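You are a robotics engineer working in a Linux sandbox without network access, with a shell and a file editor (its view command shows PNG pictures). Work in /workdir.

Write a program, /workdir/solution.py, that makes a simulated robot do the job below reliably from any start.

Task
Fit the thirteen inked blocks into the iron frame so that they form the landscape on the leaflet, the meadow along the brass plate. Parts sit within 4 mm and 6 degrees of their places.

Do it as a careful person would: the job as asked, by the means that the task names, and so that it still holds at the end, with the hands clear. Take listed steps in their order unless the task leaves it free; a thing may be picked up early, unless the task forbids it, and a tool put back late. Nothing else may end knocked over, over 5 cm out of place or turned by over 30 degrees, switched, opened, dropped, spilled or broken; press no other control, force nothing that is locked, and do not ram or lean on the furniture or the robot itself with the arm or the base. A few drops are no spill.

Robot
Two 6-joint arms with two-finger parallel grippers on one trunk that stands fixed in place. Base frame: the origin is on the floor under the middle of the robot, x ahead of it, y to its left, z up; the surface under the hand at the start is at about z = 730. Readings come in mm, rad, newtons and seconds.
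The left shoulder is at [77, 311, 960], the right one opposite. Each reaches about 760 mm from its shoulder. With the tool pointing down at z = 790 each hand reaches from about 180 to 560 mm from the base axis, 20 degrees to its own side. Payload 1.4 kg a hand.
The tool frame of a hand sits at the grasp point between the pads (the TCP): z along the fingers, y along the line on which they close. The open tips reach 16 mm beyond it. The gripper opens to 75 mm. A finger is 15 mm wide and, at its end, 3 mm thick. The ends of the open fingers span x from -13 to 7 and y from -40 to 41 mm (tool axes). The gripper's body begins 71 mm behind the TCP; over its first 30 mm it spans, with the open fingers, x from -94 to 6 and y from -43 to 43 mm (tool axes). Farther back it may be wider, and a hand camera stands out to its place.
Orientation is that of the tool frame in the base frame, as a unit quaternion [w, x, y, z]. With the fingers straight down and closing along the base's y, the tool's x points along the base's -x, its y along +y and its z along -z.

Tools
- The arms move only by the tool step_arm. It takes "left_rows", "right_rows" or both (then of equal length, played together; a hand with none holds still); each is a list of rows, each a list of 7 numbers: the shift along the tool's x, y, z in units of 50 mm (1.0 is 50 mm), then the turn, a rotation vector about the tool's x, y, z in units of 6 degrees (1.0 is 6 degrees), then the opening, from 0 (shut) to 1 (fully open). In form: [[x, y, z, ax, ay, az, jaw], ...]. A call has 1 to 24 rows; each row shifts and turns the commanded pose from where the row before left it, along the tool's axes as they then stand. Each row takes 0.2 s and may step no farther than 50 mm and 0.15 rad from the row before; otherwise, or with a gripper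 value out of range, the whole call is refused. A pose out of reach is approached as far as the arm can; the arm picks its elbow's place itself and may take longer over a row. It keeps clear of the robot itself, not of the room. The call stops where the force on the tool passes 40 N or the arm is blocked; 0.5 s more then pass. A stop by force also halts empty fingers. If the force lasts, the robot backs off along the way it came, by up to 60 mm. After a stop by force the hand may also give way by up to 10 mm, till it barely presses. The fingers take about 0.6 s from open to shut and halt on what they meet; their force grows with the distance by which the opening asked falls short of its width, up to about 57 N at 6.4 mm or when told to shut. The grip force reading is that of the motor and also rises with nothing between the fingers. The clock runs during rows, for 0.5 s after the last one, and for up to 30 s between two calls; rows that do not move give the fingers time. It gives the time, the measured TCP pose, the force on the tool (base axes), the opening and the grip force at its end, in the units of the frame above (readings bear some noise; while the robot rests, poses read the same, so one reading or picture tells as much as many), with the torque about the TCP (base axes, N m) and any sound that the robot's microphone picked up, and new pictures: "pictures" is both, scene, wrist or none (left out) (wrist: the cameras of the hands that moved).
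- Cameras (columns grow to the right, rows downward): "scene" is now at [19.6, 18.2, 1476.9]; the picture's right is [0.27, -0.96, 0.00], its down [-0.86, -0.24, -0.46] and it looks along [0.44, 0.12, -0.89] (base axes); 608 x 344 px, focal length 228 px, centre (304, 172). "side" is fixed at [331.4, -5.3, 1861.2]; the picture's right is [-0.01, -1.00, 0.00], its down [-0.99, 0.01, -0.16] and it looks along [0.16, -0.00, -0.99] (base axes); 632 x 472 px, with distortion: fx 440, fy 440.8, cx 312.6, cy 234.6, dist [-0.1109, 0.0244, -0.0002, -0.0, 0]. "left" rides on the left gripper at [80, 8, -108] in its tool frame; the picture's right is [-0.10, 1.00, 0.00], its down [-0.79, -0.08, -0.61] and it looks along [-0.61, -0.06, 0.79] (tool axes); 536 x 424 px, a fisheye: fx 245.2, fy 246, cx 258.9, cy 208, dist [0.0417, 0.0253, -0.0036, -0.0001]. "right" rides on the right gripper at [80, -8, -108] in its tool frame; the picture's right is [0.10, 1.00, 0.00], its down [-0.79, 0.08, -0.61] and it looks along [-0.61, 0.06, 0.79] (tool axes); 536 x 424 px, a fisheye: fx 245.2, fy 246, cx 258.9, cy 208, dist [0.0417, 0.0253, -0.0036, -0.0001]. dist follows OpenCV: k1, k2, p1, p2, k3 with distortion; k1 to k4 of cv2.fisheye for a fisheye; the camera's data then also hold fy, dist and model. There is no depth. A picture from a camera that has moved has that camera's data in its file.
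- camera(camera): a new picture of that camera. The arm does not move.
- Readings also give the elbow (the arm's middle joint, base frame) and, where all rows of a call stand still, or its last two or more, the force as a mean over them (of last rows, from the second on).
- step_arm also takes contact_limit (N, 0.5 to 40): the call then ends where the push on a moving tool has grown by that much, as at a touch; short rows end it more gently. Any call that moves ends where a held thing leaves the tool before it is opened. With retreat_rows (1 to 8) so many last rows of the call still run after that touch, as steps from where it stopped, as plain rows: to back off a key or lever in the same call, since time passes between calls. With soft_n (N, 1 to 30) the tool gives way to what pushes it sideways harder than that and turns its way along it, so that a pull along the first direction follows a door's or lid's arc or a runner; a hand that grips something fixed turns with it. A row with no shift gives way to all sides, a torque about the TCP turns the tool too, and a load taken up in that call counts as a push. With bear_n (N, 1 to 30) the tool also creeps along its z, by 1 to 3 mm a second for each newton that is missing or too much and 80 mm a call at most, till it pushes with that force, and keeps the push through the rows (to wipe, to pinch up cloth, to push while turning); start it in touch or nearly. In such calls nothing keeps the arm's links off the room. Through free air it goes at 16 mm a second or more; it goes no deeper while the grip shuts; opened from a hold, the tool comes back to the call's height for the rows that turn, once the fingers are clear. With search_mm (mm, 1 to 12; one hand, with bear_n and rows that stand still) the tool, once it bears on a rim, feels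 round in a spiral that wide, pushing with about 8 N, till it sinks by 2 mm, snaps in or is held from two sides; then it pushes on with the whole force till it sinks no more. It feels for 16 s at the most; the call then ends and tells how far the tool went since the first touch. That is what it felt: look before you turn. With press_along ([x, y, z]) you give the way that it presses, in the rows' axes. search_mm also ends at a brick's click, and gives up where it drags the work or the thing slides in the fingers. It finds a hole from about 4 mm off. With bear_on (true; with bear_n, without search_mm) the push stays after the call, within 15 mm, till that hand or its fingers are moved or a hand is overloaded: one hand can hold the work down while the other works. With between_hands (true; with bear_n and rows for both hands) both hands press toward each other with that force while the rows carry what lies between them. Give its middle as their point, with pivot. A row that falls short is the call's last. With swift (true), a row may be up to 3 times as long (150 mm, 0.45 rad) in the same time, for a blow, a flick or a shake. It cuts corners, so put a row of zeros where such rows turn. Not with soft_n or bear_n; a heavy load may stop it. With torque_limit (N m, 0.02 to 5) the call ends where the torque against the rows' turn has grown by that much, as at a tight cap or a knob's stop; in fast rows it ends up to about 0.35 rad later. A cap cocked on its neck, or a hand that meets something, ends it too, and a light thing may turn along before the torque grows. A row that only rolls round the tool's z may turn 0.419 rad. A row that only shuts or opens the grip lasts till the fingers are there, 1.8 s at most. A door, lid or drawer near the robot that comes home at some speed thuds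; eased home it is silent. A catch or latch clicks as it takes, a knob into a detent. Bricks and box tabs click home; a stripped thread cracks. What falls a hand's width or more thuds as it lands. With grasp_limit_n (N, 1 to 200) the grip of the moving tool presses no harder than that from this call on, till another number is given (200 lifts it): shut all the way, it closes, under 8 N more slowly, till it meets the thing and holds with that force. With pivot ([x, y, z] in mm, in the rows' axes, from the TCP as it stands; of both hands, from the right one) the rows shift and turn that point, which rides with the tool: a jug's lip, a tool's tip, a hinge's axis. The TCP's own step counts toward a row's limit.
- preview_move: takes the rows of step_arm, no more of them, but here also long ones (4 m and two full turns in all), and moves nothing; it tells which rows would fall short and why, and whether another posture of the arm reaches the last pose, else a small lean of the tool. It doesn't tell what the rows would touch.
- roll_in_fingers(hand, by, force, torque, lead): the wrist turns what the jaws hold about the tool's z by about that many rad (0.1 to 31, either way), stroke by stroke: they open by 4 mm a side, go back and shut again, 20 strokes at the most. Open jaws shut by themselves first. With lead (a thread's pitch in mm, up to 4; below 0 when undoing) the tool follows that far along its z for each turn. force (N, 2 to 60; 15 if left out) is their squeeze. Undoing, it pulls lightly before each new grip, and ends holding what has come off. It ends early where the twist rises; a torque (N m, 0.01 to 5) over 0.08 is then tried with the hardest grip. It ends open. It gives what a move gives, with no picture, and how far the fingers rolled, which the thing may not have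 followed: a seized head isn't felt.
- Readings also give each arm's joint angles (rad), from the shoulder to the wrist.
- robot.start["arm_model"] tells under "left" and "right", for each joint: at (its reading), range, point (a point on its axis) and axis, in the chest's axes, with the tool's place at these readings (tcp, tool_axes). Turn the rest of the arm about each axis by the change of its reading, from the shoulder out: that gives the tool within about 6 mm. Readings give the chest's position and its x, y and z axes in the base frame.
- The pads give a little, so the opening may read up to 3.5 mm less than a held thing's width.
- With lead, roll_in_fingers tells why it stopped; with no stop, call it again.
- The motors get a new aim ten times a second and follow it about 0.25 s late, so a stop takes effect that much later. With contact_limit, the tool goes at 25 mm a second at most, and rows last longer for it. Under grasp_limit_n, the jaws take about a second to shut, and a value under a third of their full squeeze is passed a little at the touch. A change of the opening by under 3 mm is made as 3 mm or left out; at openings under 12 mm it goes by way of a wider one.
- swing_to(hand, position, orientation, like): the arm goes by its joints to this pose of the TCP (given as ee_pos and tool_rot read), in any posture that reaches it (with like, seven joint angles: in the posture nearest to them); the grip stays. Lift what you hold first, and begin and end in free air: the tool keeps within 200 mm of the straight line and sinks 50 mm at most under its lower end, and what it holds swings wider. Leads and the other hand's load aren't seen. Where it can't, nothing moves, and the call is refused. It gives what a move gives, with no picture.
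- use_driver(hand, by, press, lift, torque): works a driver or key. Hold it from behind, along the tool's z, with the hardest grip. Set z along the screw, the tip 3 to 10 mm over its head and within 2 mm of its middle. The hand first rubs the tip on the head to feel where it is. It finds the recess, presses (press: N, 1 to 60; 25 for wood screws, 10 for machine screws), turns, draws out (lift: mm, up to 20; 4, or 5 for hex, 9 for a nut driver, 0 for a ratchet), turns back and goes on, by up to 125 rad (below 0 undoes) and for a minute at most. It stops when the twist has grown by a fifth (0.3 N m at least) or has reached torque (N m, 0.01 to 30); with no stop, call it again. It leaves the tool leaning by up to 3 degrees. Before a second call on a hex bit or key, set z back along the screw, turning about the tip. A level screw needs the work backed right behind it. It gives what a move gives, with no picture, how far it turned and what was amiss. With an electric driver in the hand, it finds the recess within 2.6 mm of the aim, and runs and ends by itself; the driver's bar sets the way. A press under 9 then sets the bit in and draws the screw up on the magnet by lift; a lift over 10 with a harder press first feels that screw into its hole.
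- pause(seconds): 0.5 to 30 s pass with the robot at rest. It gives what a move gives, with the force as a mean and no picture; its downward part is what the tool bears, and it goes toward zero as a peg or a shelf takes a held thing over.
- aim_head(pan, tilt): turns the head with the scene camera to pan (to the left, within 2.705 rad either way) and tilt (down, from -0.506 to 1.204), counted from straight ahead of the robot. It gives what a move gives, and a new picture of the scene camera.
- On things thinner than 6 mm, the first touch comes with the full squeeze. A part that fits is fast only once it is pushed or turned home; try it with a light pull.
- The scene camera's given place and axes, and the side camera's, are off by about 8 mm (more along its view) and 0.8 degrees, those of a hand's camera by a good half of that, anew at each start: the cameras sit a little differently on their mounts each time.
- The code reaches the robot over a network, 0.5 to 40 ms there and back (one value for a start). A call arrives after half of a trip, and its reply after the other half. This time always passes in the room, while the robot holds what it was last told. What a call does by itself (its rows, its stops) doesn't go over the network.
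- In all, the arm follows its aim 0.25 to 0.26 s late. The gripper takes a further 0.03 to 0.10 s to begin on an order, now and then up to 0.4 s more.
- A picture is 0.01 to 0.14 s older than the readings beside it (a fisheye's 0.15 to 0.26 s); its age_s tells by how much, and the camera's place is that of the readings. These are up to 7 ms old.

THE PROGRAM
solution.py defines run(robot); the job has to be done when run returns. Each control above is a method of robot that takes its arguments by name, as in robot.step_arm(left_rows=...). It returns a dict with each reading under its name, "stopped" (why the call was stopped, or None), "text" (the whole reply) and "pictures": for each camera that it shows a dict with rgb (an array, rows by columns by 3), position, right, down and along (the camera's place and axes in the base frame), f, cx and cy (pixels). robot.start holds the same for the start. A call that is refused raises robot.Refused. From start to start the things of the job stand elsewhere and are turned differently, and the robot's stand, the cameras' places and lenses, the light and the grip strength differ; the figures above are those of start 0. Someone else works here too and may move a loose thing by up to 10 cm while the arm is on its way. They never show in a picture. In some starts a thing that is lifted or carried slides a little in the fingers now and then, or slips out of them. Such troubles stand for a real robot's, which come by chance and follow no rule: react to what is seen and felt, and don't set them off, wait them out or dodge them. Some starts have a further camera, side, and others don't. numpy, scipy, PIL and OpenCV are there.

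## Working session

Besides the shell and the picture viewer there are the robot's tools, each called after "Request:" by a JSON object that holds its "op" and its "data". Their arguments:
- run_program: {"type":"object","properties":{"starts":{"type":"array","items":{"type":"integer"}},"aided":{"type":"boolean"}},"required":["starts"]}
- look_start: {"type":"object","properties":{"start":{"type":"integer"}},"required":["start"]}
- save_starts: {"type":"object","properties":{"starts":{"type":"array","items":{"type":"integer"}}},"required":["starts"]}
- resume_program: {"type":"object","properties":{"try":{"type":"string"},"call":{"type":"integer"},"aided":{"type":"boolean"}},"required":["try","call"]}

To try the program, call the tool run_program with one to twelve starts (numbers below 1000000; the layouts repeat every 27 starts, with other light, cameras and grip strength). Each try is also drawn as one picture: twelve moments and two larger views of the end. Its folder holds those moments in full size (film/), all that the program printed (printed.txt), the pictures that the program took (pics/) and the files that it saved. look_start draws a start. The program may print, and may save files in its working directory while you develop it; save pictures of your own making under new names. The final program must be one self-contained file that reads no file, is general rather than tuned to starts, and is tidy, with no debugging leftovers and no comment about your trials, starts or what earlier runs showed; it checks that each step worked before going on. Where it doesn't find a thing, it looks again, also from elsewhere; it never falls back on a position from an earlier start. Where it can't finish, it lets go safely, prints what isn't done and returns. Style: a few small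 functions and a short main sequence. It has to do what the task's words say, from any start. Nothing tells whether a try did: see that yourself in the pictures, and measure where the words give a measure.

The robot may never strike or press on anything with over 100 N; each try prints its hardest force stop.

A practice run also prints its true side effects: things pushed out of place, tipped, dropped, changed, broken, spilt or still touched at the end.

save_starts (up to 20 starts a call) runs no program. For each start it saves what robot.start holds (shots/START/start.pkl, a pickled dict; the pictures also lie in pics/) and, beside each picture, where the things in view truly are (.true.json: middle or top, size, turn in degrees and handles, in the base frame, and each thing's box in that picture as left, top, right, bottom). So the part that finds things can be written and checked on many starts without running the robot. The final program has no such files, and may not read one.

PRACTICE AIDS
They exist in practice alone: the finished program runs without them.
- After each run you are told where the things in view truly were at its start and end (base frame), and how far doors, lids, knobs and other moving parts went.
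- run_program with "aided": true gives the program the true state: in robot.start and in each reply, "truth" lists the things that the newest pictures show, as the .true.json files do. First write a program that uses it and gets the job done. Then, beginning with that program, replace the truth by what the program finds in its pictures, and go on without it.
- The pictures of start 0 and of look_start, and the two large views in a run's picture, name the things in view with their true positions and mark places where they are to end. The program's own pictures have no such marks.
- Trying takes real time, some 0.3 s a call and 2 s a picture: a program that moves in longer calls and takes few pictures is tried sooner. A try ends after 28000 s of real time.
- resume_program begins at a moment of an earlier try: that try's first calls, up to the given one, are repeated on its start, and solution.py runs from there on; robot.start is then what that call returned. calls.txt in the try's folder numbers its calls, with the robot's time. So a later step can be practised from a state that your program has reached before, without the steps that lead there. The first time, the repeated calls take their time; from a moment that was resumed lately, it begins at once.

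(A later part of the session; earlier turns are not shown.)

Request:
{"op": "run_program", "data": {"starts": [81,85,90,94,98,101], "aided": true}}

```text
start 81: the program ran to its end; ended at 1091 s after 771 calls; force stops 0; side effects: none; picture: runs/019_start81/film.png
truly, at the start (base frame, mm): iron frame middle [460.0, 50.0, 746.0], turned -11.0 degrees; meadow block middle [471.0, -322.0, 749.0], turned -137.0 degrees; mountain block middle [472.0, -118.0, 749.0], turned -94.0 degrees; sky block middle [682.0, 136.0, 749.0], turned -34.0 degrees; meadow block middle [615.0, -167.0, 749.0], turned 31.0 degrees; mountain block middle [472.0, 218.0, 749.0], turned -92.0 degrees; sky block middle [697.0, -278.0, 749.0], turned 27.0 degrees; meadow block middle [524.0, -218.0, 749.0], turned 179.0 degrees; mountain block middle [578.0, 394.0, 749.0], turned -95.0 degrees; sky block middle [563.0, -331.0, 749.0], turned 50.0 degrees; meadow block middle [472.0, 394.0, 749.0], turned -178.0 degrees; mountain block middle [653.0, 311.0, 749.0], turned 36.0 degrees; sun block middle [472.0, 306.0, 749.0], turned -85.0 degrees; sky block middle [659.0, -48.0, 749.0], turned -31.0 degrees; gray project board middle [590.0, 50.0, 734.0], turned -90.0 degrees
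truly, at the end (base frame, mm): iron frame middle [460.0, 49.0, 746.0], turned -11.0 degrees; meadow block middle [384.0, 13.0, 754.0], turned -11.0 degrees; mountain block middle [393.0, 64.0, 754.0], turned -11.0 degrees; sky block middle [399.0, 104.0, 754.0], turned -12.0 degrees; meadow block middle [428.0, 5.0, 754.0], turned -11.0 degrees; mountain block middle [438.0, 54.0, 754.0], turned -11.0 degrees; sky block middle [445.0, 92.0, 754.0], turned -11.0 degrees; meadow block middle [471.0, -6.0, 754.0], turned -11.0 degrees; mountain block middle [479.0, 37.0, 754.0], turned -11.0 degrees; sky block middle [487.0, 84.0, 754.0], turned -11.0 degrees; meadow block middle [515.0, -15.0, 754.0], turned -11.0 degrees; mountain block middle [523.0, 26.0, 754.0], turned -11.0 degrees; sun block middle [528.0, 56.0, 754.0], turned -11.0 degrees; sky block middle [535.0, 93.0, 754.0], turned -11.0 degrees; yellow t-shirt middle [581.0, 547.0, 763.0], its own corners (two of the hem, then the upper outer ends) [[628.0, 530.0, 731.0], [563.0, 535.0, 731.0], [496.0, 530.0, 731.0], [645.0, 585.0, 731.0]], the middle of its top edge [538.0, 544.0, 770.0], 18% lying open
Setback: dropped on purpose.
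Setback: dropped on purpose.
Setback: the frame is not where it was.
Setback: dropped on purpose.
Setback: dropped on purpose.
Setback: dropped on purpose.
Setback: dropped on purpose.
All thirteen blocks lie in the frame.
real 1389 217

start 85: the program ran to its end; ended at 1375 s after 876 calls; force stops 0; side effects: none; picture: runs/019_start85/film.png
truly, at the start (base frame, mm): iron frame middle [472.0, 0.0, 746.0], turned -90.0 degrees; meadow block middle [363.0, -358.0, 747.0], turned -47.0 degrees; mountain block middle [377.0, -164.0, 749.0], turned -44.0 degrees; sky block middle [549.0, 185.0, 749.0], turned -73.0 degrees; meadow block middle [639.0, -363.0, 749.0], turned 83.0 degrees; mountain block middle [299.0, 123.0, 741.0], turned 152.0 degrees; sky block middle [516.0, -235.0, 749.0], turned -112.0 degrees; meadow block middle [394.0, -266.0, 749.0], turned 134.0 degrees; mountain block middle [634.0, 220.0, 749.0], turned -152.0 degrees; sky block middle [534.0, -382.0, 749.0], turned 20.0 degrees; meadow block middle [370.0, 352.0, 748.0], turned -11.0 degrees; mountain block middle [547.0, 317.0, 749.0], turned -136.0 degrees; sun block middle [363.0, 221.0, 747.0], turned -97.0 degrees; sky block middle [625.0, 46.0, 749.0], turned 107.0 degrees; yellow t-shirt middle [531.0, 497.0, 763.0], its own corners (two of the hem, then the upper outer ends) [[578.0, 480.0, 731.0], [513.0, 485.0, 731.0], [446.0, 480.0, 731.0], [595.0, 535.0, 731.0]], the middle of its top edge [488.0, 494.0, 770.0], 18% lying open; gray project board middle [540.0, 0.0, 734.0], turned -90.0 degrees
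truly, at the end (base frame, mm): iron frame middle [472.0, -1.0, 746.0], turned -90.0 degrees; meadow block middle [422.0, 68.0, 754.0], turned -90.0 degrees; mountain block middle [475.0, 69.0, 754.0], turned -89.0 degrees; sky block middle [519.0, 135.0, 759.0], turned -179.0 degrees; meadow block middle [422.0, 23.0, 754.0], turned -90.0 degrees; mountain block middle [472.0, 23.0, 754.0], turned -90.0 degrees; sky block middle [510.0, 23.0, 754.0], turned -90.0 degrees; meadow block middle [419.0, -21.0, 754.0], turned -90.0 degrees; mountain block middle [464.0, -21.0, 754.0], turned -90.0 degrees; sky block middle [510.0, -21.0, 754.0], turned -90.0 degrees; meadow block middle [419.0, -66.0, 754.0], turned -90.0 degrees; mountain block middle [461.0, -66.0, 754.0], turned -90.0 degrees; sun block middle [491.0, -66.0, 754.0], turned -90.0 degrees; sky block middle [529.0, -66.0, 754.0], turned -90.0 degrees; yellow t-shirt middle [531.0, 497.0, 763.0], its own corners (two of the hem, then the upper outer ends) [[578.0, 480.0, 731.0], [513.0, 485.0, 731.0], [446.0, 480.0, 731.0], [595.0, 535.0, 731.0]], the middle of its top edge [488.0, 494.0, 770.0], 18% lying open
Setback: the meadow block 4 has moved.
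Setback: dropped on purpose.
Setback: dropped on purpose.
Setback: the frame is not where it was.
Setback: dropped on purpose.
Setback: the left arm does not reach far enough.
Setback: the left arm does not reach far enough.
Setback: the left arm does not reach far enough.
Setback: the left arm does not reach far enough.
Setback: the left arm does not reach far enough.
Setback: the left arm does not reach far enough.
Setback: the left arm does not reach far enough.
Setback: the left arm does not reach far enough.
Setback: the left arm does not reach far enough.
Setback: dropped on purpose.
Setback: dropped on purpose.
Setback: dropped on purpose.
Setback: dropped on purpose.
Setback: dropped on purpose.
Setback: the sky block 1 is not where it was.
Setback: the left arm does not reach far enough.
Setback: the left arm does not reach far enough.
Setback: the left arm does not reach far enough.
Setback: the left arm does not reach far enough.
Setback: the left arm does not reach far enough.
Setback: the left arm does not reach far enough.
Setback: the left arm does not reach far enough.
Setback: the left arm does not reach far enough.
Setback: the left arm does not reach far enough.
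Setback: the left arm does not reach far enough.
Not fitted: sky block 1.
real 1628 251

start 90: the program ran to its end; ended at 1442 s after 994 calls; force stops 0; side effects: none; picture: runs/019_start90/film.png
truly, at the start (base frame, mm): iron frame middle [472.0, 100.0, 746.0], turned -90.0 degrees; meadow block middle [418.0, -272.0, 749.0], turned 62.0 degrees; mountain block middle [303.0, -92.0, 741.0], turned 75.0 degrees; sky block middle [528.0, 268.0, 749.0], turned -92.0 degrees; meadow block middle [525.0, -224.0, 749.0], turned -167.0 degrees; mountain block middle [305.0, 135.0, 741.0], turned 123.0 degrees; sky block middle [629.0, -134.0, 749.0], turned 166.0 degrees; meadow block middle [422.0, -156.0, 749.0], turned -4.0 degrees; mountain block middle [535.0, 472.0, 749.0], turned 103.0 degrees; sky block middle [624.0, -288.0, 747.0], turned -98.0 degrees; meadow block middle [392.0, 449.0, 749.0], turned -105.0 degrees; mountain block middle [528.0, 356.0, 749.0], turned -95.0 degrees; sun block middle [422.0, 356.0, 749.0], turned -85.0 degrees; sky block middle [643.0, 26.0, 749.0], turned 90.0 degrees; gray project board middle [540.0, 100.0, 734.0], turned -90.0 degrees
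truly, at the end (base frame, mm): iron frame middle [472.0, 99.0, 746.0], turned -90.0 degrees; meadow block middle [424.0, 169.0, 754.0], turned -90.0 degrees; mountain block middle [259.0, 4.0, 741.0], turned -38.0 degrees; sky block middle [535.0, 270.0, 749.0], turned -110.0 degrees; meadow block middle [423.0, 123.0, 754.0], turned -90.0 degrees; mountain block middle [472.0, 123.0, 754.0], turned -90.0 degrees; sky block middle [629.0, -135.0, 749.0], turned 166.0 degrees; meadow block middle [420.0, 79.0, 754.0], turned -90.0 degrees; mountain block middle [465.0, 79.0, 754.0], turned -90.0 degrees; sky block middle [624.0, -291.0, 746.0], turned -95.0 degrees; meadow block middle [420.0, 34.0, 754.0], turned -90.0 degrees; mountain block middle [462.0, 34.0, 754.0], turned -90.0 degrees; sun block middle [423.0, 356.0, 749.0], turned -85.0 degrees; sky block middle [643.0, 25.0, 749.0], turned 90.0 degrees; yellow t-shirt middle [531.0, 597.0, 762.0], its own corners (two of the hem, then the upper outer ends) [[578.0, 580.0, 731.0], [513.0, 585.0, 731.0], [446.0, 580.0, 731.0], [595.0, 635.0, 731.0]], the middle of its top edge [488.0, 594.0, 769.0], 19% lying open
Setback: dropped on purpose.
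Setback: dropped on purpose.
Setback: the meadow block 1 does not lie flat in its place.
Setback: the frame is not where it was.
Setback: dropped on purpose.
Setback: the fingers do not get round the mountain block 4.
Setback: the fingers do not get round the mountain block 4.
Setback: the fingers do not get round the mountain block 4.
Setback: the fingers do not get round the mountain block 4.
Setback: the fingers do not get round the mountain block 4.
Setback: the fingers do not get round the mountain block 4.
Setback: the fingers do not get round the mountain block 4.
Setback: dropped on purpose.
Setback: dropped on purpose.
Setback: the mountain block 2 is not where it was.
Setback: the mountain block 2 is not where it was.
Setback: the fingers missed the mountain block 2.
Setback: the mountain block 2 is not where it was.
Setback: dropped on purpose.
Setback: the mountain block 1 is not where it was.
Setback: the mountain block 1 is not where it was.
ABORTED
real 1862 275

start 94: the program ran to its end; ended at 659 s after 348 calls; force stops 0; side effects: none; picture: runs/019_start94/film.png
truly, at the start (base frame, mm): iron frame middle [472.0, 100.0, 746.0], turned -90.0 degrees; meadow block middle [302.0, -194.0, 741.0], turned 155.0 degrees; mountain block middle [391.0, -70.0, 749.0], turned 167.0 degrees; sky block middle [659.0, 293.0, 749.0], turned 14.0 degrees; meadow block middle [528.0, -156.0, 749.0], turned 6.0 degrees; mountain block middle [381.0, 310.0, 749.0], turned 146.0 degrees; sky block middle [651.0, -116.0, 749.0], turned -178.0 degrees; meadow block middle [382.0, -270.0, 749.0], turned 161.0 degrees; mountain block middle [528.0, 444.0, 749.0], turned -95.0 degrees; sky block middle [616.0, -261.0, 749.0], turned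 -47.0 degrees; meadow block middle [392.0, 449.0, 749.0], turned -22.0 degrees; mountain block middle [528.0, 356.0, 749.0], turned -95.0 degrees; sun block middle [287.0, 180.0, 741.0], turned -86.0 degrees; sky block middle [638.0, -16.0, 749.0], turned -66.0 degrees; gray project board middle [540.0, 100.0, 734.0], turned -90.0 degrees
truly, at the end (base frame, mm): iron frame middle [472.0, 100.0, 746.0], turned -90.0 degrees; meadow block middle [302.0, -194.0, 741.0], turned 155.0 degrees; mountain block middle [391.0, -70.0, 749.0], turned 167.0 degrees; sky block middle [659.0, 293.0, 749.0], turned 14.0 degrees; meadow block middle [299.0, 68.0, 741.0], turned -19.0 degrees; mountain block middle [381.0, 310.0, 749.0], turned 146.0 degrees; sky block middle [651.0, -116.0, 749.0], turned -178.0 degrees; meadow block middle [421.0, 81.0, 754.0], turned -88.0 degrees; mountain block middle [528.0, 444.0, 749.0], turned -95.0 degrees; sky block middle [616.0, -261.0, 749.0], turned -47.0 degrees; meadow block middle [419.0, 34.0, 754.0], turned -90.0 degrees; mountain block middle [528.0, 356.0, 749.0], turned -95.0 degrees; sun block middle [287.0, 180.0, 741.0], turned -86.0 degrees; sky block middle [638.0, -16.0, 749.0], turned -66.0 degrees; gray project board middle [540.0, 100.0, 734.0], turned -90.0 degrees; yellow t-shirt middle [531.0, 597.0, 763.0], its own corners (two of the hem, then the upper outer ends) [[578.0, 580.0, 731.0], [513.0, 585.0, 731.0], [446.0, 580.0, 731.0], [595.0, 635.0, 731.0]], the middle of its top edge [488.0, 594.0, 770.0], 18% lying open
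Setback: dropped on purpose.
Setback: the meadow block 2 is not where it was.
Setback: the meadow block 2 is not where it was.
Setback: the meadow block 2 is not where it was.
ABORTED
real 754 119

start 98: the program ran to its end; ended at 1012 s after 704 calls; force stops 0; side effects: none; picture: runs/019_start98/film.png
truly, at the start (base frame, mm): iron frame middle [404.0, -54.0, 746.0], turned -176.0 degrees; meadow block middle [342.0, -422.0, 741.0], turned 174.0 degrees; mountain block middle [381.0, -208.0, 749.0], turned 11.0 degrees; sky block middle [619.0, -96.0, 749.0], turned 1.0 degrees; meadow block middle [528.0, -306.0, 749.0], turned 6.0 degrees; mountain block middle [422.0, 118.0, 749.0], turned -92.0 degrees; sky block middle [644.0, -321.0, 749.0], turned 54.0 degrees; meadow block middle [322.0, -299.0, 741.0], turned -136.0 degrees; mountain block middle [557.0, 302.0, 749.0], turned 99.0 degrees; sky block middle [511.0, -432.0, 749.0], turned 178.0 degrees; meadow block middle [390.0, 291.0, 749.0], turned -93.0 degrees; mountain block middle [603.0, 204.0, 749.0], turned 29.0 degrees; sun block middle [422.0, 206.0, 749.0], turned -85.0 degrees; sky block middle [511.0, -214.0, 749.0], turned -101.0 degrees; gray project board middle [540.0, -50.0, 734.0], turned -90.0 degrees
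truly, at the end (base frame, mm): iron frame middle [404.0, -54.0, 746.0], turned -176.0 degrees; meadow block middle [469.0, 0.0, 754.0], turned -177.0 degrees; mountain block middle [473.0, -51.0, 754.0], turned -177.0 degrees; sky block middle [475.0, -91.0, 754.0], turned -177.0 degrees; meadow block middle [424.0, -3.0, 754.0], turned -177.0 degrees; mountain block middle [427.0, -52.0, 754.0], turned -177.0 degrees; sky block middle [429.0, -91.0, 754.0], turned -176.0 degrees; meadow block middle [380.0, -3.0, 754.0], turned -176.0 degrees; mountain block middle [383.0, -47.0, 754.0], turned -176.0 degrees; sky block middle [386.0, -93.0, 754.0], turned -176.0 degrees; meadow block middle [335.0, -5.0, 754.0], turned -176.0 degrees; mountain block middle [337.0, -47.0, 754.0], turned -176.0 degrees; sun block middle [339.0, -77.0, 754.0], turned -176.0 degrees; sky block middle [342.0, -115.0, 754.0], turned -176.0 degrees; yellow t-shirt middle [531.0, 447.0, 763.0], its own corners (two of the hem, then the upper outer ends) [[578.0, 430.0, 731.0], [513.0, 435.0, 731.0], [446.0, 430.0, 731.0], [595.0, 485.0, 731.0]], the middle of its top edge [488.0, 444.0, 770.0], 18% lying open
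Setback: dropped on purpose.
Setback: the right arm does not reach far enough.
Setback: the frame is not where it was.
Setback: the left arm stopped: stopped in row 5 (left hand): the held thing left the tool; the commanded pose is now the measured one.
Setback: the left arm stopped: stopped in row 5 (left hand): the held thing left the tool; the commanded pose is now the measured one.
Setback: dropped on purpose.
Setback: the sky block 3 does not lie flat in its place.
Setback: the fingers missed the sky block 3.
Setback: dropped on purpose.
Setback: dropped on purpose.
All thirteen blocks lie in the frame.
real 1253 197

start 101: the program ran to its end; ended at 1116 s after 751 calls; force stops 0; side effects: none; picture: runs/019_start101/film.png
truly, at the start (base frame, mm): iron frame middle [472.0, 100.0, 746.0], turned -90.0 degrees; meadow block middle [441.0, -237.0, 749.0], turned -63.0 degrees; mountain block middle [440.0, -111.0, 749.0], turned -84.0 degrees; sky block middle [656.0, 232.0, 749.0], turned 76.0 degrees; meadow block middle [548.0, -132.0, 749.0], turned 145.0 degrees; mountain block middle [422.0, 268.0, 749.0], turned -92.0 degrees; sky block middle [664.0, -220.0, 749.0], turned -118.0 degrees; meadow block middle [300.0, -171.0, 741.0], turned 180.0 degrees; mountain block middle [624.0, 374.0, 749.0], turned 9.0 degrees; sky block middle [563.0, -252.0, 749.0], turned -158.0 degrees; meadow block middle [367.0, 455.0, 747.0], turned -59.0 degrees; mountain block middle [528.0, 356.0, 749.0], turned -95.0 degrees; sun block middle [422.0, 356.0, 749.0], turned -85.0 degrees; sky block middle [650.0, -18.0, 749.0], turned -122.0 degrees; gray project board middle [540.0, 100.0, 734.0], turned -90.0 degrees
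truly, at the end (base frame, mm): iron frame middle [472.0, 99.0, 746.0], turned -90.0 degrees; meadow block middle [422.0, 168.0, 754.0], turned -90.0 degrees; mountain block middle [474.0, 168.0, 754.0], turned -90.0 degrees; sky block middle [515.0, 168.0, 754.0], turned -90.0 degrees; meadow block middle [422.0, 123.0, 754.0], turned -90.0 degrees; mountain block middle [472.0, 123.0, 754.0], turned -90.0 degrees; sky block middle [510.0, 122.0, 754.0], turned -90.0 degrees; meadow block middle [419.0, 79.0, 754.0], turned -90.0 degrees; mountain block middle [464.0, 79.0, 754.0], turned -90.0 degrees; sky block middle [511.0, 79.0, 754.0], turned -90.0 degrees; meadow block middle [419.0, 34.0, 754.0], turned -90.0 degrees; mountain block middle [461.0, 34.0, 754.0], turned -90.0 degrees; sun block middle [491.0, 34.0, 754.0], turned -90.0 degrees; sky block middle [529.0, 34.0, 754.0], turned -90.0 degrees; yellow t-shirt middle [531.0, 597.0, 763.0], its own corners (two of the hem, then the upper outer ends) [[578.0, 580.0, 731.0], [513.0, 585.0, 731.0], [446.0, 580.0, 731.0], [595.0, 635.0, 731.0]], the middle of its top edge [488.0, 594.0, 770.0], 18% lying open
Setback: the frame is not where it was.
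Setback: dropped on purpose.
Setback: dropped on purpose.
Setback: dropped on purpose.
Setback: dropped on purpose.
Setback: dropped on purpose.
All thirteen blocks lie in the frame.
real 1363 215
```

```bash
cd /workdir && for s in 81 85 90 94 98 101; do echo "=== $s"; grep -E '^(FAULT|FOUND|LOST|RIGHT|aside|anyhow|SETBACK|RUB|DRAG)' runs/019_start$s/notes.txt | cut -c1-130 | uniq | head -70; done
```

```text
=== 81
FAULT drop M2 26 38 42
SETBACK dropped on purpose
aside [ 521.9 -210.2  761.4] 0.00 10.00
FOUND M2 44 1 [526.0, -220.0, 749.0] 0
DRAG meadow block 2 right True 30.54 [ 613.9 -159.3  760.2] [-58.3 -14.1   0. ]
FAULT drop M0 13 29 65
SETBACK dropped on purpose
FOUND M0 66 1 [471.0, -177.0, 749.0] 0
FAULT frame
SETBACK the frame is not where it was
aside [255. -70. 752.] 0.00 0.00
FOUND M0 75 1 [261.0, -69.0, 741.0] 0
aside [ 460.1  402.6  761.8] 0.00 40.00
aside [ 565.   400.6  758.8] 0.00 10.00
FAULT drop SUN 8 18 124
SETBACK dropped on purpose
FOUND SUN 125 1 [501.0, 211.0, 749.0] 0
aside [ 295.   70.  752.] 0.00 45.00
FAULT drop S3 6 11 140
SETBACK dropped on purpose
anyhow [ 417.9   56.   779.6] 88.50 0.85 0.79
FOUND S3 142 2 [436.0, 63.0, 777.0] 90
RIGHT sky block 4 left [ 417.9   56.   779.6] 88.50 1.50
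aside [ 251.8  205.1  756.9] 31.94 58.06
FOUND S3 147 1 [272.0, 213.0, 741.0] 0
aside [ 295. -140.  752.] 0.00 5.00
aside [ 295. -140.  752.] 0.00 0.00
DRAG sky block 2 right True 45.53 [ 690.9 -262.6  759.2] [-119.9   -4.3    0. ]
aside [ 295. -140.  752.] 0.00 0.00
FAULT drop S1 9 13 190
SETBACK dropped on purpose
anyhow [ 408.2    6.5  792.2] 1.49 0.84 0.77
FOUND S1 192 2 [411.0, -4.0, 776.0] 0
DRAG sky block 1 left True 33.53 [ 680.9  147.9  758.3] [-105.9   56.5    0. ]
FAULT drop S0 5 10 205
SETBACK dropped on purpose
anyhow [ 514.5  167.8  765.9] 1.88 0.91 0.69
FOUND S0 208 3 [516.0, 156.0, 749.0] 0
=== 85
SETBACK the meadow block 4 has moved
aside [ 382.9 -258.9  758.8] 0.00 0.00
aside [295. -70. 752.] 0.00 25.00
FAULT drop M1 10 21 54
SETBACK dropped on purpose
FOUND M1 55 1 [339.0, -40.0, 741.0] 0
FAULT drop P3 7 16 72
SETBACK dropped on purpose
FOUND P3 73 1 [549.0, 183.0, 771.0] 0
FAULT frame
SETBACK the frame is not where it was
aside [295. -70. 752.] 0.00 15.00
FOUND P3 82 1 [310.0, -78.0, 741.0] 0
aside [ 529.6  323.6  755.6] 0.00 30.00
FAULT drop P2 11 21 97
SETBACK dropped on purpose
anyhow [ 509.3  121.8  758.4] 89.91 0.85 0.82
FOUND P2 99 2 [523.0, 128.0, 764.0] 90
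RIGHT mountain block 3 left [ 509.3  121.8  758.4] 89.91 0.09
SETBACK the left arm does not reach far enough
RIGHT mountain block 3 left [ 509.3  121.8  758.4] 89.91 0.09
SETBACK the left arm does not reach far enough
RIGHT mountain block 3 left [ 509.3  121.8  758.4] 89.91 0.09
SETBACK the left arm does not reach far enough
RIGHT mountain block 3 left [ 509.3  121.8  758.4] 89.91 0.09
SETBACK the left arm does not reach far enough
RIGHT mountain block 3 left [ 509.3  121.8  758.4] 89.91 0.09
SETBACK the left arm does not reach far enough
RIGHT mountain block 3 left [ 509.3  121.8  758.4] 89.91 0.09
SETBACK the left arm does not reach far enough
RIGHT mountain block 3 left [ 509.3  121.8  758.4] 89.91 0.09
SETBACK the left arm does not reach far enough
RIGHT mountain block 3 left [ 509.3  121.8  758.4] 89.91 0.09
SETBACK the left arm does not reach far enough
RIGHT mountain block 3 left [ 509.3  121.8  758.4] 89.91 0.09
SETBACK the left arm does not reach far enough
RIGHT mountain block 3 left [ 509.3  121.8  758.4] 89.91 10.00
aside [291.7 -74.8 762.1] 31.94 58.06
FOUND P2 104 1 [317.0, -64.0, 741.0] 0
FAULT drop P1 21 27 114
SETBACK dropped on purpose
FOUND P1 115 1 [439.0, 43.0, 776.0] 0
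aside [295. -70. 752.] 0.00 0.00
FAULT drop P0 13 17 130
SETBACK dropped on purpose
anyhow [ 417.2   23.6  785. ] 1.22 0.91 0.91
FOUND P0 132 2 [435.0, 18.0, 776.0] 0
aside [ 255.  140.  752.] 0.00 0.00
FAULT drop SUN 8 16 149
SETBACK dropped on purpose
anyhow [ 312.7   55.9  728.9] 172.21 0.89 0.71
anyhow [ 311.7   55.7  730.9] 177.59 0.86 0.81
FOUND SUN 153 4 [332.0, 51.0, 741.0] 180
RIGHT sun block 4 right [ 311.7   55.7  730.9] 177.59 2.41
aside [295. -70. 730.] 180.00 0.00
anyhow [298.4 -71.6 728.7] 173.79 0.91 0.58
anyhow [294.9 -73.7 730.7] 177.78 0.96 0.76
FOUND SUN 161 4 [307.0, -82.0, 741.0] 180
RIGHT sun block 4 right [294.9 -73.7 730.7] 177.78 48.04
aside [ 292.8   10.7  748.8] 97.97 32.92
anyhow [ 290.3    8.5  752.4] 90.96 0.84 0.86
FOUND SUN 168 2 [308.0, -5.0, 755.0] 90
RIGHT sun block 4 right [ 290.3    8.5  752.4] 90.96 0.96
aside [295.7 -64.2 759.3] 31.94 58.06
FOUND SUN 173 1 [314.0, -79.0, 741.0] 0
aside [ 295.   70.  752.] 0.00 35.00
FAULT drop S3 10 21 188
SETBACK dropped on purpose
FOUND S3 190 2 [284.0, -5.0, 741.0] 0
aside [ 295.    0.  752.] 0.00 0.00
=== 90
FAULT drop M2 12 21 34
SETBACK dropped on purpose
FOUND M2 35 1 [424.0, -54.0, 749.0] 0
aside [295.  -0. 752.] 0.00 0.00
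anyhow [347.7 -96.  807.7] 67.99 0.88 0.71
aside [295.  -0. 752.] 0.00 0.00
FAULT drop M0 19 21 64
SETBACK dropped on purpose
FOUND M0 65 1 [410.0, 163.0, 772.0] 18
RUB [-3.8 -9.6 -0.6  5.  -6.6  3.5]
SETBACK the meadow block 1 does not lie flat in its place
anyhow [ 403.1  138.6  783.8] 1.02 0.90 0.87
FOUND M0 70 2 [409.0, 139.0, 776.0] 0
FAULT frame
SETBACK the frame is not where it was
aside [ 255.  210.  752.] 0.00 0.00
FOUND M0 79 1 [257.0, 206.0, 741.0] 0
FAULT drop P3 7 13 89
SETBACK dropped on purpose
FOUND P3 90 1 [520.0, 217.0, 761.0] 31
SETBACK the fingers do not get round the mountain block 4
aside [ 534.   468.4  757.8] 0.00 5.00
FAULT drop P2 20 25 151
SETBACK dropped on purpose
FOUND P2 152 1 [509.0, 165.0, 754.0] 0
FAULT drop P1 17 33 162
SETBACK dropped on purpose
anyhow [363.1 -13.5 785.3] 92.32 0.83 0.58
anyhow [366.  -55.8 795.2] 86.39 0.83 0.76
FOUND P1 166 4 [271.0, 131.0, 741.0] 180
RIGHT mountain block 2 right [366.  -55.8 795.2] 86.39 3.61
SETBACK the mountain block 2 is not where it was
anyhow [ 274.6  140.7  722.3] 179.32 0.69 0.68
anyhow [ 270.5  137.5  725.4] 178.54 0.81 0.72
anyhow [ 270.3  135.4  725.2] 178.81 0.86 0.66
anyhow [369.3 -42.8 792.5] 88.47 0.87 0.83
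FOUND P1 177 9 [271.0, 131.0, 741.0] 180
RIGHT mountain block 2 right [369.3 -42.8 792.5] 88.47 5.23
SETBACK the mountain block 2 is not where it was
anyhow [ 272.6  138.6  723.3] 179.06 0.80 0.71
anyhow [ 271.1  136.4  726.2] 178.18 0.81 0.70
anyhow [ 270.5  136.8  723.7] 178.87 0.83 0.72
anyhow [372.1 -46.5 799.1] 90.38 0.90 0.76
FOUND P1 189 9 [271.0, 131.0, 741.0] 180
RIGHT mountain block 2 left [372.1 -46.5 799.1] 90.38 0.38
SETBACK the fingers missed the mountain block 2
anyhow [369.8 -47.7 823.1] 96.74 0.87 0.61
anyhow [373.1 -56.4 779. ] 90.73 0.90 0.74
anyhow [373.7 -36.7 786.8] 90.98 0.89 0.61
anyhow [371.2 -37.6 800.1] 89.26 0.89 0.75
FOUND P1 205 13 [271.0, 131.0, 741.0] 180
RIGHT mountain block 2 right [371.2 -37.6 800.1] 89.26 0.74
SETBACK the mountain block 2 is not where it was
anyhow [ 273.4  139.6  723.2] 179.31 0.78 0.77
FOUND P1 211 2 [271.0, 131.0, 741.0] 180
RIGHT mountain block 2 right [ 273.4  139.6  723.2] 179.31 44.69
aside [ 290.9   10.1  755.2] 97.97 40.16
anyhow [ 308.4    8.9  763.1] 89.49 0.84 0.79
FOUND P1 217 2 [300.0, -7.0, 760.0] 90
RIGHT mountain block 2 right [ 308.4    8.9  763.1] 89.49 0.51
aside [ 291.   144.3  763.9] 31.94 58.06
anyhow [ 282.1  116.2  755.6] 4.05 0.73 0.63
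anyhow [ 281.4  118.5  751.3] 0.86 0.93 0.79
FOUND P1 226 4 [288.0, 118.0, 741.0] 0
aside [ 295.   70.  752.] 0.00 0.00
FAULT drop P0 12 25 242
SETBACK dropped on purpose
anyhow [ 289.4   87.8  726.9] 178.27 0.90 0.85
FOUND P0 244 2 [289.0, 87.0, 741.0] 180
RIGHT mountain block 1 right [ 289.4   87.8  726.9] 178.27 43.88
=== 94
aside [295. -70. 752.] 0.00 0.00
FAULT drop M1 11 16 45
SETBACK dropped on purpose
anyhow [ 287.7   86.9  730.7] 177.88 0.89 0.83
FOUND M1 47 2 [290.0, 90.0, 741.0] 180
RIGHT meadow block 2 right [ 287.7   86.9  730.7] 177.88 2.12
aside [ 295.   70.  730.] 180.00 0.00
anyhow [ 294.2   67.5  735.4] 170.48 0.84 0.65
anyhow [ 294.1   69.4  728.7] 177.13 0.93 0.66
anyhow [ 292.9   69.5  732. ] 175.53 0.87 0.71
anyhow [ 292.7   69.8  728.9] 177.02 0.85 0.69
anyhow [ 280.8 -531.7  767.8] 84.21 0.89 None
anyhow [ 293.2   67.6  731.6] 177.52 0.94 0.70
anyhow [ 298.2   68.8  728.5] 169.69 0.81 0.75
FOUND M1 69 18 [299.0, 68.0, 741.0] 180
RIGHT meadow block 2 left [ 298.2   68.8  728.5] 169.69 39.98
SETBACK the meadow block 2 is not where it was
anyhow [ 296.4   66.5  729.5] 171.41 0.88 0.75
anyhow [ 293.3   65.   733.1] 168.53 0.84 0.76
FOUND M1 75 4 [299.0, 68.0, 741.0] 180
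RIGHT meadow block 2 right [ 293.3   65.   733.1] 168.53 38.55
SETBACK the meadow block 2 is not where it was
anyhow [ 293.3   67.8  736.7] 169.25 0.83 0.66
anyhow [ 293.9   69.1  729.2] 177.30 0.94 0.64
anyhow [ 292.5   69.   730.3] 175.06 0.83 0.70
anyhow [ 154.1   63.3  767.3] 139.14 0.92 None
anyhow [ 292.4   67.4  733.2] 176.39 0.95 0.67
anyhow [319.9 -68.6 757.9] 86.70 0.88 0.86
FOUND M1 93 16 [299.0, 68.0, 741.0] 180
RIGHT meadow block 2 right [319.9 -68.6 757.9] 86.70 3.30
SETBACK the meadow block 2 is not where it was
anyhow [ 293.3   69.7  727.5] 177.30 0.85 0.62
anyhow [ 157.9   59.4  771.6] 138.84 0.88 None
anyhow [ 277.6 -530.8  757.6] 82.83 0.91 None
anyhow [ 293.3   68.1  739.4] 156.45 0.81 0.48
anyhow [ 125.  -132.1  760.2] 72.24 0.94 0.66
anyhow [ 293.6   69.8  729.4] 176.56 0.82 0.68
anyhow [ 135.7   58.9  744.9] 172.87 0.72 None
anyhow [ 294.1   70.5  730.2] 177.59 0.79 0.70
anyhow [ 293.8   69.3  728.9] 176.72 0.80 0.74
LOST M1 [299.0, 68.0, 741.0] 180
=== 98
aside [ 311.  -297.1  751. ] 0.00 0.00
FAULT drop M0 16 19 57
SETBACK dropped on purpose
FOUND M0 58 1 [508.0, -104.0, 766.0] 0
FAULT frame
SETBACK the right arm does not reach far enough
aside [255.  -0. 752.] 0.00 20.00
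FOUND M0 63 1 [262.0, -3.0, 741.0] 0
SETBACK the frame is not where it was
aside [ 382.2  290.   761.6] 0.00 15.00
FOUND M0 73 1 [386.0, 286.0, 749.0] 0
aside [ 382.2  290.   761.6] 0.00 30.00
SETBACK the left arm stopped: stopped in row 5 (left hand): the held thing left the tool; the commanded pose is now the measured o
aside [ 556.5  299.7  756.1] 0.00 5.00
SETBACK the left arm stopped: stopped in row 5 (left hand): the held thing left the tool; the commanded pose is now the measured o
aside [ 503.4 -216.4  756.1] 0.00 0.00
FAULT drop S2 10 15 150
SETBACK dropped on purpose
FOUND S2 151 1 [491.0, -200.0, 749.0] 0
SETBACK the sky block 3 does not lie flat in its place
SETBACK the fingers missed the sky block 3
FOUND S2 163 1 [386.0, -94.0, 754.0] 0
aside [ 518.7 -311.8  754.4] 0.00 25.00
FAULT drop S1 28 40 172
SETBACK dropped on purpose
aside [ 372.7 -212.5  758.7] 0.00 0.00
FOUND S1 174 1 [380.0, -208.0, 749.0] 0
DRAG sky block 1 right True 35.19 [608.9 -87.  754. ] [-64. -48.   0.]
FAULT drop S0 22 41 188
SETBACK dropped on purpose
FOUND S0 189 1 [496.0, -115.0, 766.0] 0
=== 101
aside [295. -70. 752.] 0.00 10.00
aside [ 295. -140.  752.] 0.00 0.00
DRAG mountain block 3 left True 29.44 [ 628.5  366.8  755.4] [-79.2  11.5   0. ]
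FAULT frame
SETBACK the frame is not where it was
aside [ 295.  210.  752.] 0.00 0.00
FAULT drop P1 5 7 89
SETBACK dropped on purpose
anyhow [ 468.6  228.4  766.9] 28.12 0.84 0.86
FOUND P1 91 2 [472.0, 224.0, 759.0] 28
aside [ 295. -140.  752.] 0.00 0.00
FAULT drop P0 9 14 106
SETBACK dropped on purpose
anyhow [ 424.9   24.2  786.3] 0.33 0.89 0.88
FOUND P0 108 2 [430.0, 24.0, 776.0] 0
FAULT drop SUN 11 13 118
SETBACK dropped on purpose
FOUND SUN 119 1 [511.0, 122.0, 754.0] 0
DRAG sky block 4 right True 40.01 [648.8 -23.6 754.8] [-91.5 -40.4   0. ]
aside [ 296.6 -168.1  752.8] 0.00 0.00
FAULT drop S2 17 21 145
SETBACK dropped on purpose
anyhow [ 478.    20.1  785.4] 1.27 0.89 0.93
FOUND S2 147 2 [475.0, 22.0, 776.0] 0
aside [ 295. -140.  752.] 0.00 40.00
FAULT drop S1 9 14 164
SETBACK dropped on purpose
anyhow [435.4 -54.3 752.4] 89.86 0.83 0.64
anyhow [436.8 -55.8 749.7] 90.40 0.87 0.68
anyhow [434.9 -51.3 756.9] 89.55 0.78 0.60
anyhow [437.2 -54.2 748.9] 90.70 0.75 0.66
anyhow [ 587.8 -651.2  761. ] 90.81 0.79 None
anyhow [ 545.  -738.5  767.8] 88.50 0.91 0.51
anyhow [435.1 -49.6 761.3] 89.27 0.87 0.86
FOUND S1 185 21 [430.0, -35.0, 763.0] 90
RIGHT sky block 2 right [435.1 -49.6 761.3] 89.27 0.73
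aside [ 250.5 -206.3  761.9] 31.94 58.06
FOUND S1 190 1 [266.0, -208.0, 741.0] 0
aside [295. -70. 752.] 0.00 0.00
FOUND S1 195 1 [292.0, -64.0, 741.0] 0
aside [ 526.   352.9  755.2] 0.00 25.00
```

```bash
cd /workdir && cat v1.py v3.py d11b.py; grep -n -A26 'FAULT drop P3' runs/019_start90/notes.txt | cut -c1-170
```

```text
from dev import *
import sys
L=pickle.load(open(f'runs/{sys.argv[1]}/log.pkl','rb')); ims=[]
for k in map(int,sys.argv[2:]):
    e=L[k]; v=View(e['pic']); v.free=np.unpackbits(e['free'])[:v.free.size].reshape(v.free.shape)
    P={}; FRAME.fill([BY[n] for n in e.get('seated',[])])
    for n,ex,d,o,p,m,sh in e['tracks']: P.update({BY[a]:b for a,b in o.items() if a not in('F',)and BY[a] not in P}); P[BY[n]]=p
    tr={BY[t[0]] for t in e['tracks']}
    im=cv2.resize(v.lens['rgb'],None,fx=1.5,fy=1.5,interpolation=cv2.INTER_CUBIC)
    im[cv2.Canny(cv2.resize(v.free,None,fx=1.5,fy=1.5,interpolation=cv2.INTER_NEAREST)*255,50,100)>0]=(0,255,255)
    for t in tr:
        for u in v.project(apply(P[t],visible_edges(v,t,P[t],P)[:,:3])): cv2.circle(im,tuple(((u+.5)*1.5-.5).round().astype(int)),1,(255,0,0),-1)
    ims.append(im[:480,60:740])
mont(ims,3,'v/a.png',labels=sys.argv[2:])
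from dev import *
ims=[]
for a in sys.argv[1:]:
    run,k=a.split(':'); L=pickle.load(open(f'runs/{run}/log.pkl','rb')); ims.append(L[int(k)]['pic']['rgb'][:330])
mont(ims,3,'v/a.png',labels=sys.argv[1:])
from d11 import *
import solution; solution.note=print
for s in sys.argv[1:]:
    run='018_start'+s; line=[l for l in open(f'runs/{run}/notes.txt') if 'FAULT drop' in l][-1].split(); b=BY[line[2]]; k0=int(line[-1])
    lost=[l for l in open(f'runs/{run}/notes.txt') if 'LOST' in l][0]; print(s,lost.strip()); c=np.array(eval(lost[lost.index('['):lost.index(']')+1])); done=0
    for k in range(k0,k0+10):
        e,v,eye=load(run,k); FRAME.fill([x for x in BLOCKS if SHORT[x] not in e['poses'] and x is not b])
        O={BY[n]:inv(eye)@p for n,p in e['poses'].items()}; g=hunt(v,eye,b,O); u=v.project(apply(inv(eye),[c]))
        if not g: print('  none',int(v.is_free(u[None])[0,0]),end=''); continue
        P=eye@g.pose; off=apply(P,[b.corners.mean(0)])[0]-c
        print('  ok' if norm(off)<20 else '  FALSE %s'%off,'%d %.2f'%(np.degrees(np.arccos(P[2,2])),g.score),end='')
        if norm(off)<20 and not done:
            done=1; S=Scene(Fake(pickle.load(open(f'shots/{int(s)%27}/start.pkl','rb')))); S.poses={BY[n]:p for n,p in e['poses'].items()}; S.poses[b]=P
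            arm,grip=choose_righting(S,b); Q=choose_clearing(S,arm,b,grip)
            print('\n   plan',arm.side,'lean',np.degrees(np.arccos(-(P@grip)[2,2])).round(),'tip',apply(P@grip,[[0,0,16]])[0],'span',span(b,grip),'->',Q[:3,3],'block tilt',np.degrees(np.arccos(Q[2,2])).round(),'lean',np.degrees(np.arccos(-(Q@grip)[2,2])).round(),'tip',apply(Q@grip,[[0,0,16]])[0],'cost',hand_costs(S,arm,b,(Q@grip)[None],42))
    print()
139:FAULT drop P3 7 13 89
140-SETBACK dropped on purpose
141-FOUND P3 90 1 [520.0, 217.0, 761.0] 31
142-plan mountain block 4 left True -0.00 [ 513.9  222.6  765.8]
143-    track 90 P3 0.91 0.82 [-1.9 -1.3  0.5  0.3 -0.6  0.4]
144-    track 91 P3 0.90 0.99 [-1.2 -0.3 -1.4 -0.1 -0.4  0.2]
145-    track 92 P3 0.54 1.00 [ 3.2 -1.6 -2.8 -0.  -1.2  1. ]
146-    track 92 P3 0.73 1.00 [ 3.  -1.7 -2.7  0.4 -4.2  0.9]
147-down [ 2.4  1.1 -8. ]
148-    track 93 P3 0.68 1.00 [-2.1 -0.4  0.3 -0.  -1.2  0.3]
149-    track 93 P3 0.72 1.00 [-2.3 -0.5  0.5 -0.3 -2.8 -0.1]
150-down [ 0.9  2.  -8.5]
151-    track 94 P3 0.68 1.00 [-0.5 -0.1  0.4 -0.  -0.9  0.1]
152-    track 94 P3 0.71 1.00 [-0.6 -0.2  0.6 -0.2 -2.2 -0.2]
153-down [ 0.8  2.  -8.6]
154-    track 95 P3 0.71 1.00 [ 0.1 -0.3  0.  -0.1 -0.7  0. ]
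155-down [-0.3  2.2 -9. ]
156-SETBACK the fingers do not get round the mountain block 4
157-plan mountain block 4 left True -0.00 [ 512.   219.6  765.4]
158-    track 96 P3 0.80 0.81 [ 2.8 -0.8  1.7  0.1 -0.5 -0. ]
159-    track 97 P3 0.77 1.00 [ 1.2  0.1  0.3 -0.  -0.7 -0.5]
160-    track 98 P3 0.69 1.00 [-2.3 -0.3 -1.8 -0.1 -0.6  0. ]
161-    track 98 P3 0.75 1.00 [-2.3 -0.5 -1.6 -0.6 -2.  -0.7]
162-down [ 3.7  3.5 -7.4]
163-    track 99 P3 0.73 1.00 [-1.   0.  -0.4 -0.1 -0.5 -0. ]
164-down [ 3.1  3.6 -7.5]
165-    track 100 P3 0.72 0.97 [-0.1  0.3  0.2 -0.1 -0.4 -0.1]
```

```bash
cd /workdir && python v1.py 019_start90 89 92 95 164 165 166 && cp v/a.png v/b.png && python v1.py 019_start94 51 52 53 54 55 56; cat d11.py | head -20
```

```text
from dev import *
np.set_printoptions(precision=0,suppress=True,linewidth=220)
def load(run,k):
    e=pickle.load(open(f'runs/{run}/log.pkl','rb'))[k]; s=int(run.split('start')[1])%27
    st=pickle.load(open(f'shots/{s}/start.pkl','rb')); sc=Scene(Fake(st)); a={a.side:a for a in sc.arms}[e['side']]; a.joints=e['joints']; a.errors=e['errors']
    v=View(e['pic']); v.free=np.unpackbits(e['free'])[:v.free.size].reshape(v.free.shape); eye=a.eye()[0]
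    return e,v,eye
if __name__=='__main__':
  ims=[]
  for s in sys.argv[1:]:
    run='018_start'+s; line=[l for l in open(f'runs/{run}/notes.txt') if 'FAULT drop' in l][-1].split(); b=BY[line[2]]; k0=int(line[-1])
    lost=[l for l in open(f'runs/{run}/notes.txt') if 'LOST' in l][0]; print(s,lost.strip()); c=np.array(eval(lost[lost.index('['):lost.index(']')+1]))
    for k in range(k0,k0+6):
        e,v,eye=load(run,k); FRAME.fill([x for x in BLOCKS if SHORT[x] not in e['poses'] and x is not b])
        O={BY[n]:inv(eye)@p for n,p in e['poses'].items()}; t=time.time(); R=hunt(v,eye,b,O); im=clues(v,b,1.4)
        u=v.project(apply(inv(eye),[c]))
        o=''
        for g in R[:1]+[g for g in R if norm(to_step(inv(R[0].pose)@g.pose)*[1,1,1,40,40,40])>12][:1]:
            P=eye@g.pose; o+=' | off %s tilt %3d score %.2f match %.2f like %.2f shown %.1f'%(apply(P,[b.corners.mean(0)])[0]-c,np.degrees(np.arccos(P[2,2])),g.score,g.match,likeness(v,im,b,g.pose[None])[0],g.shown)
        print(k,u[0],int(v.is_free(u[None])[0,0]),'%.0fs'%(time.time()-t),o,flush=True)
```

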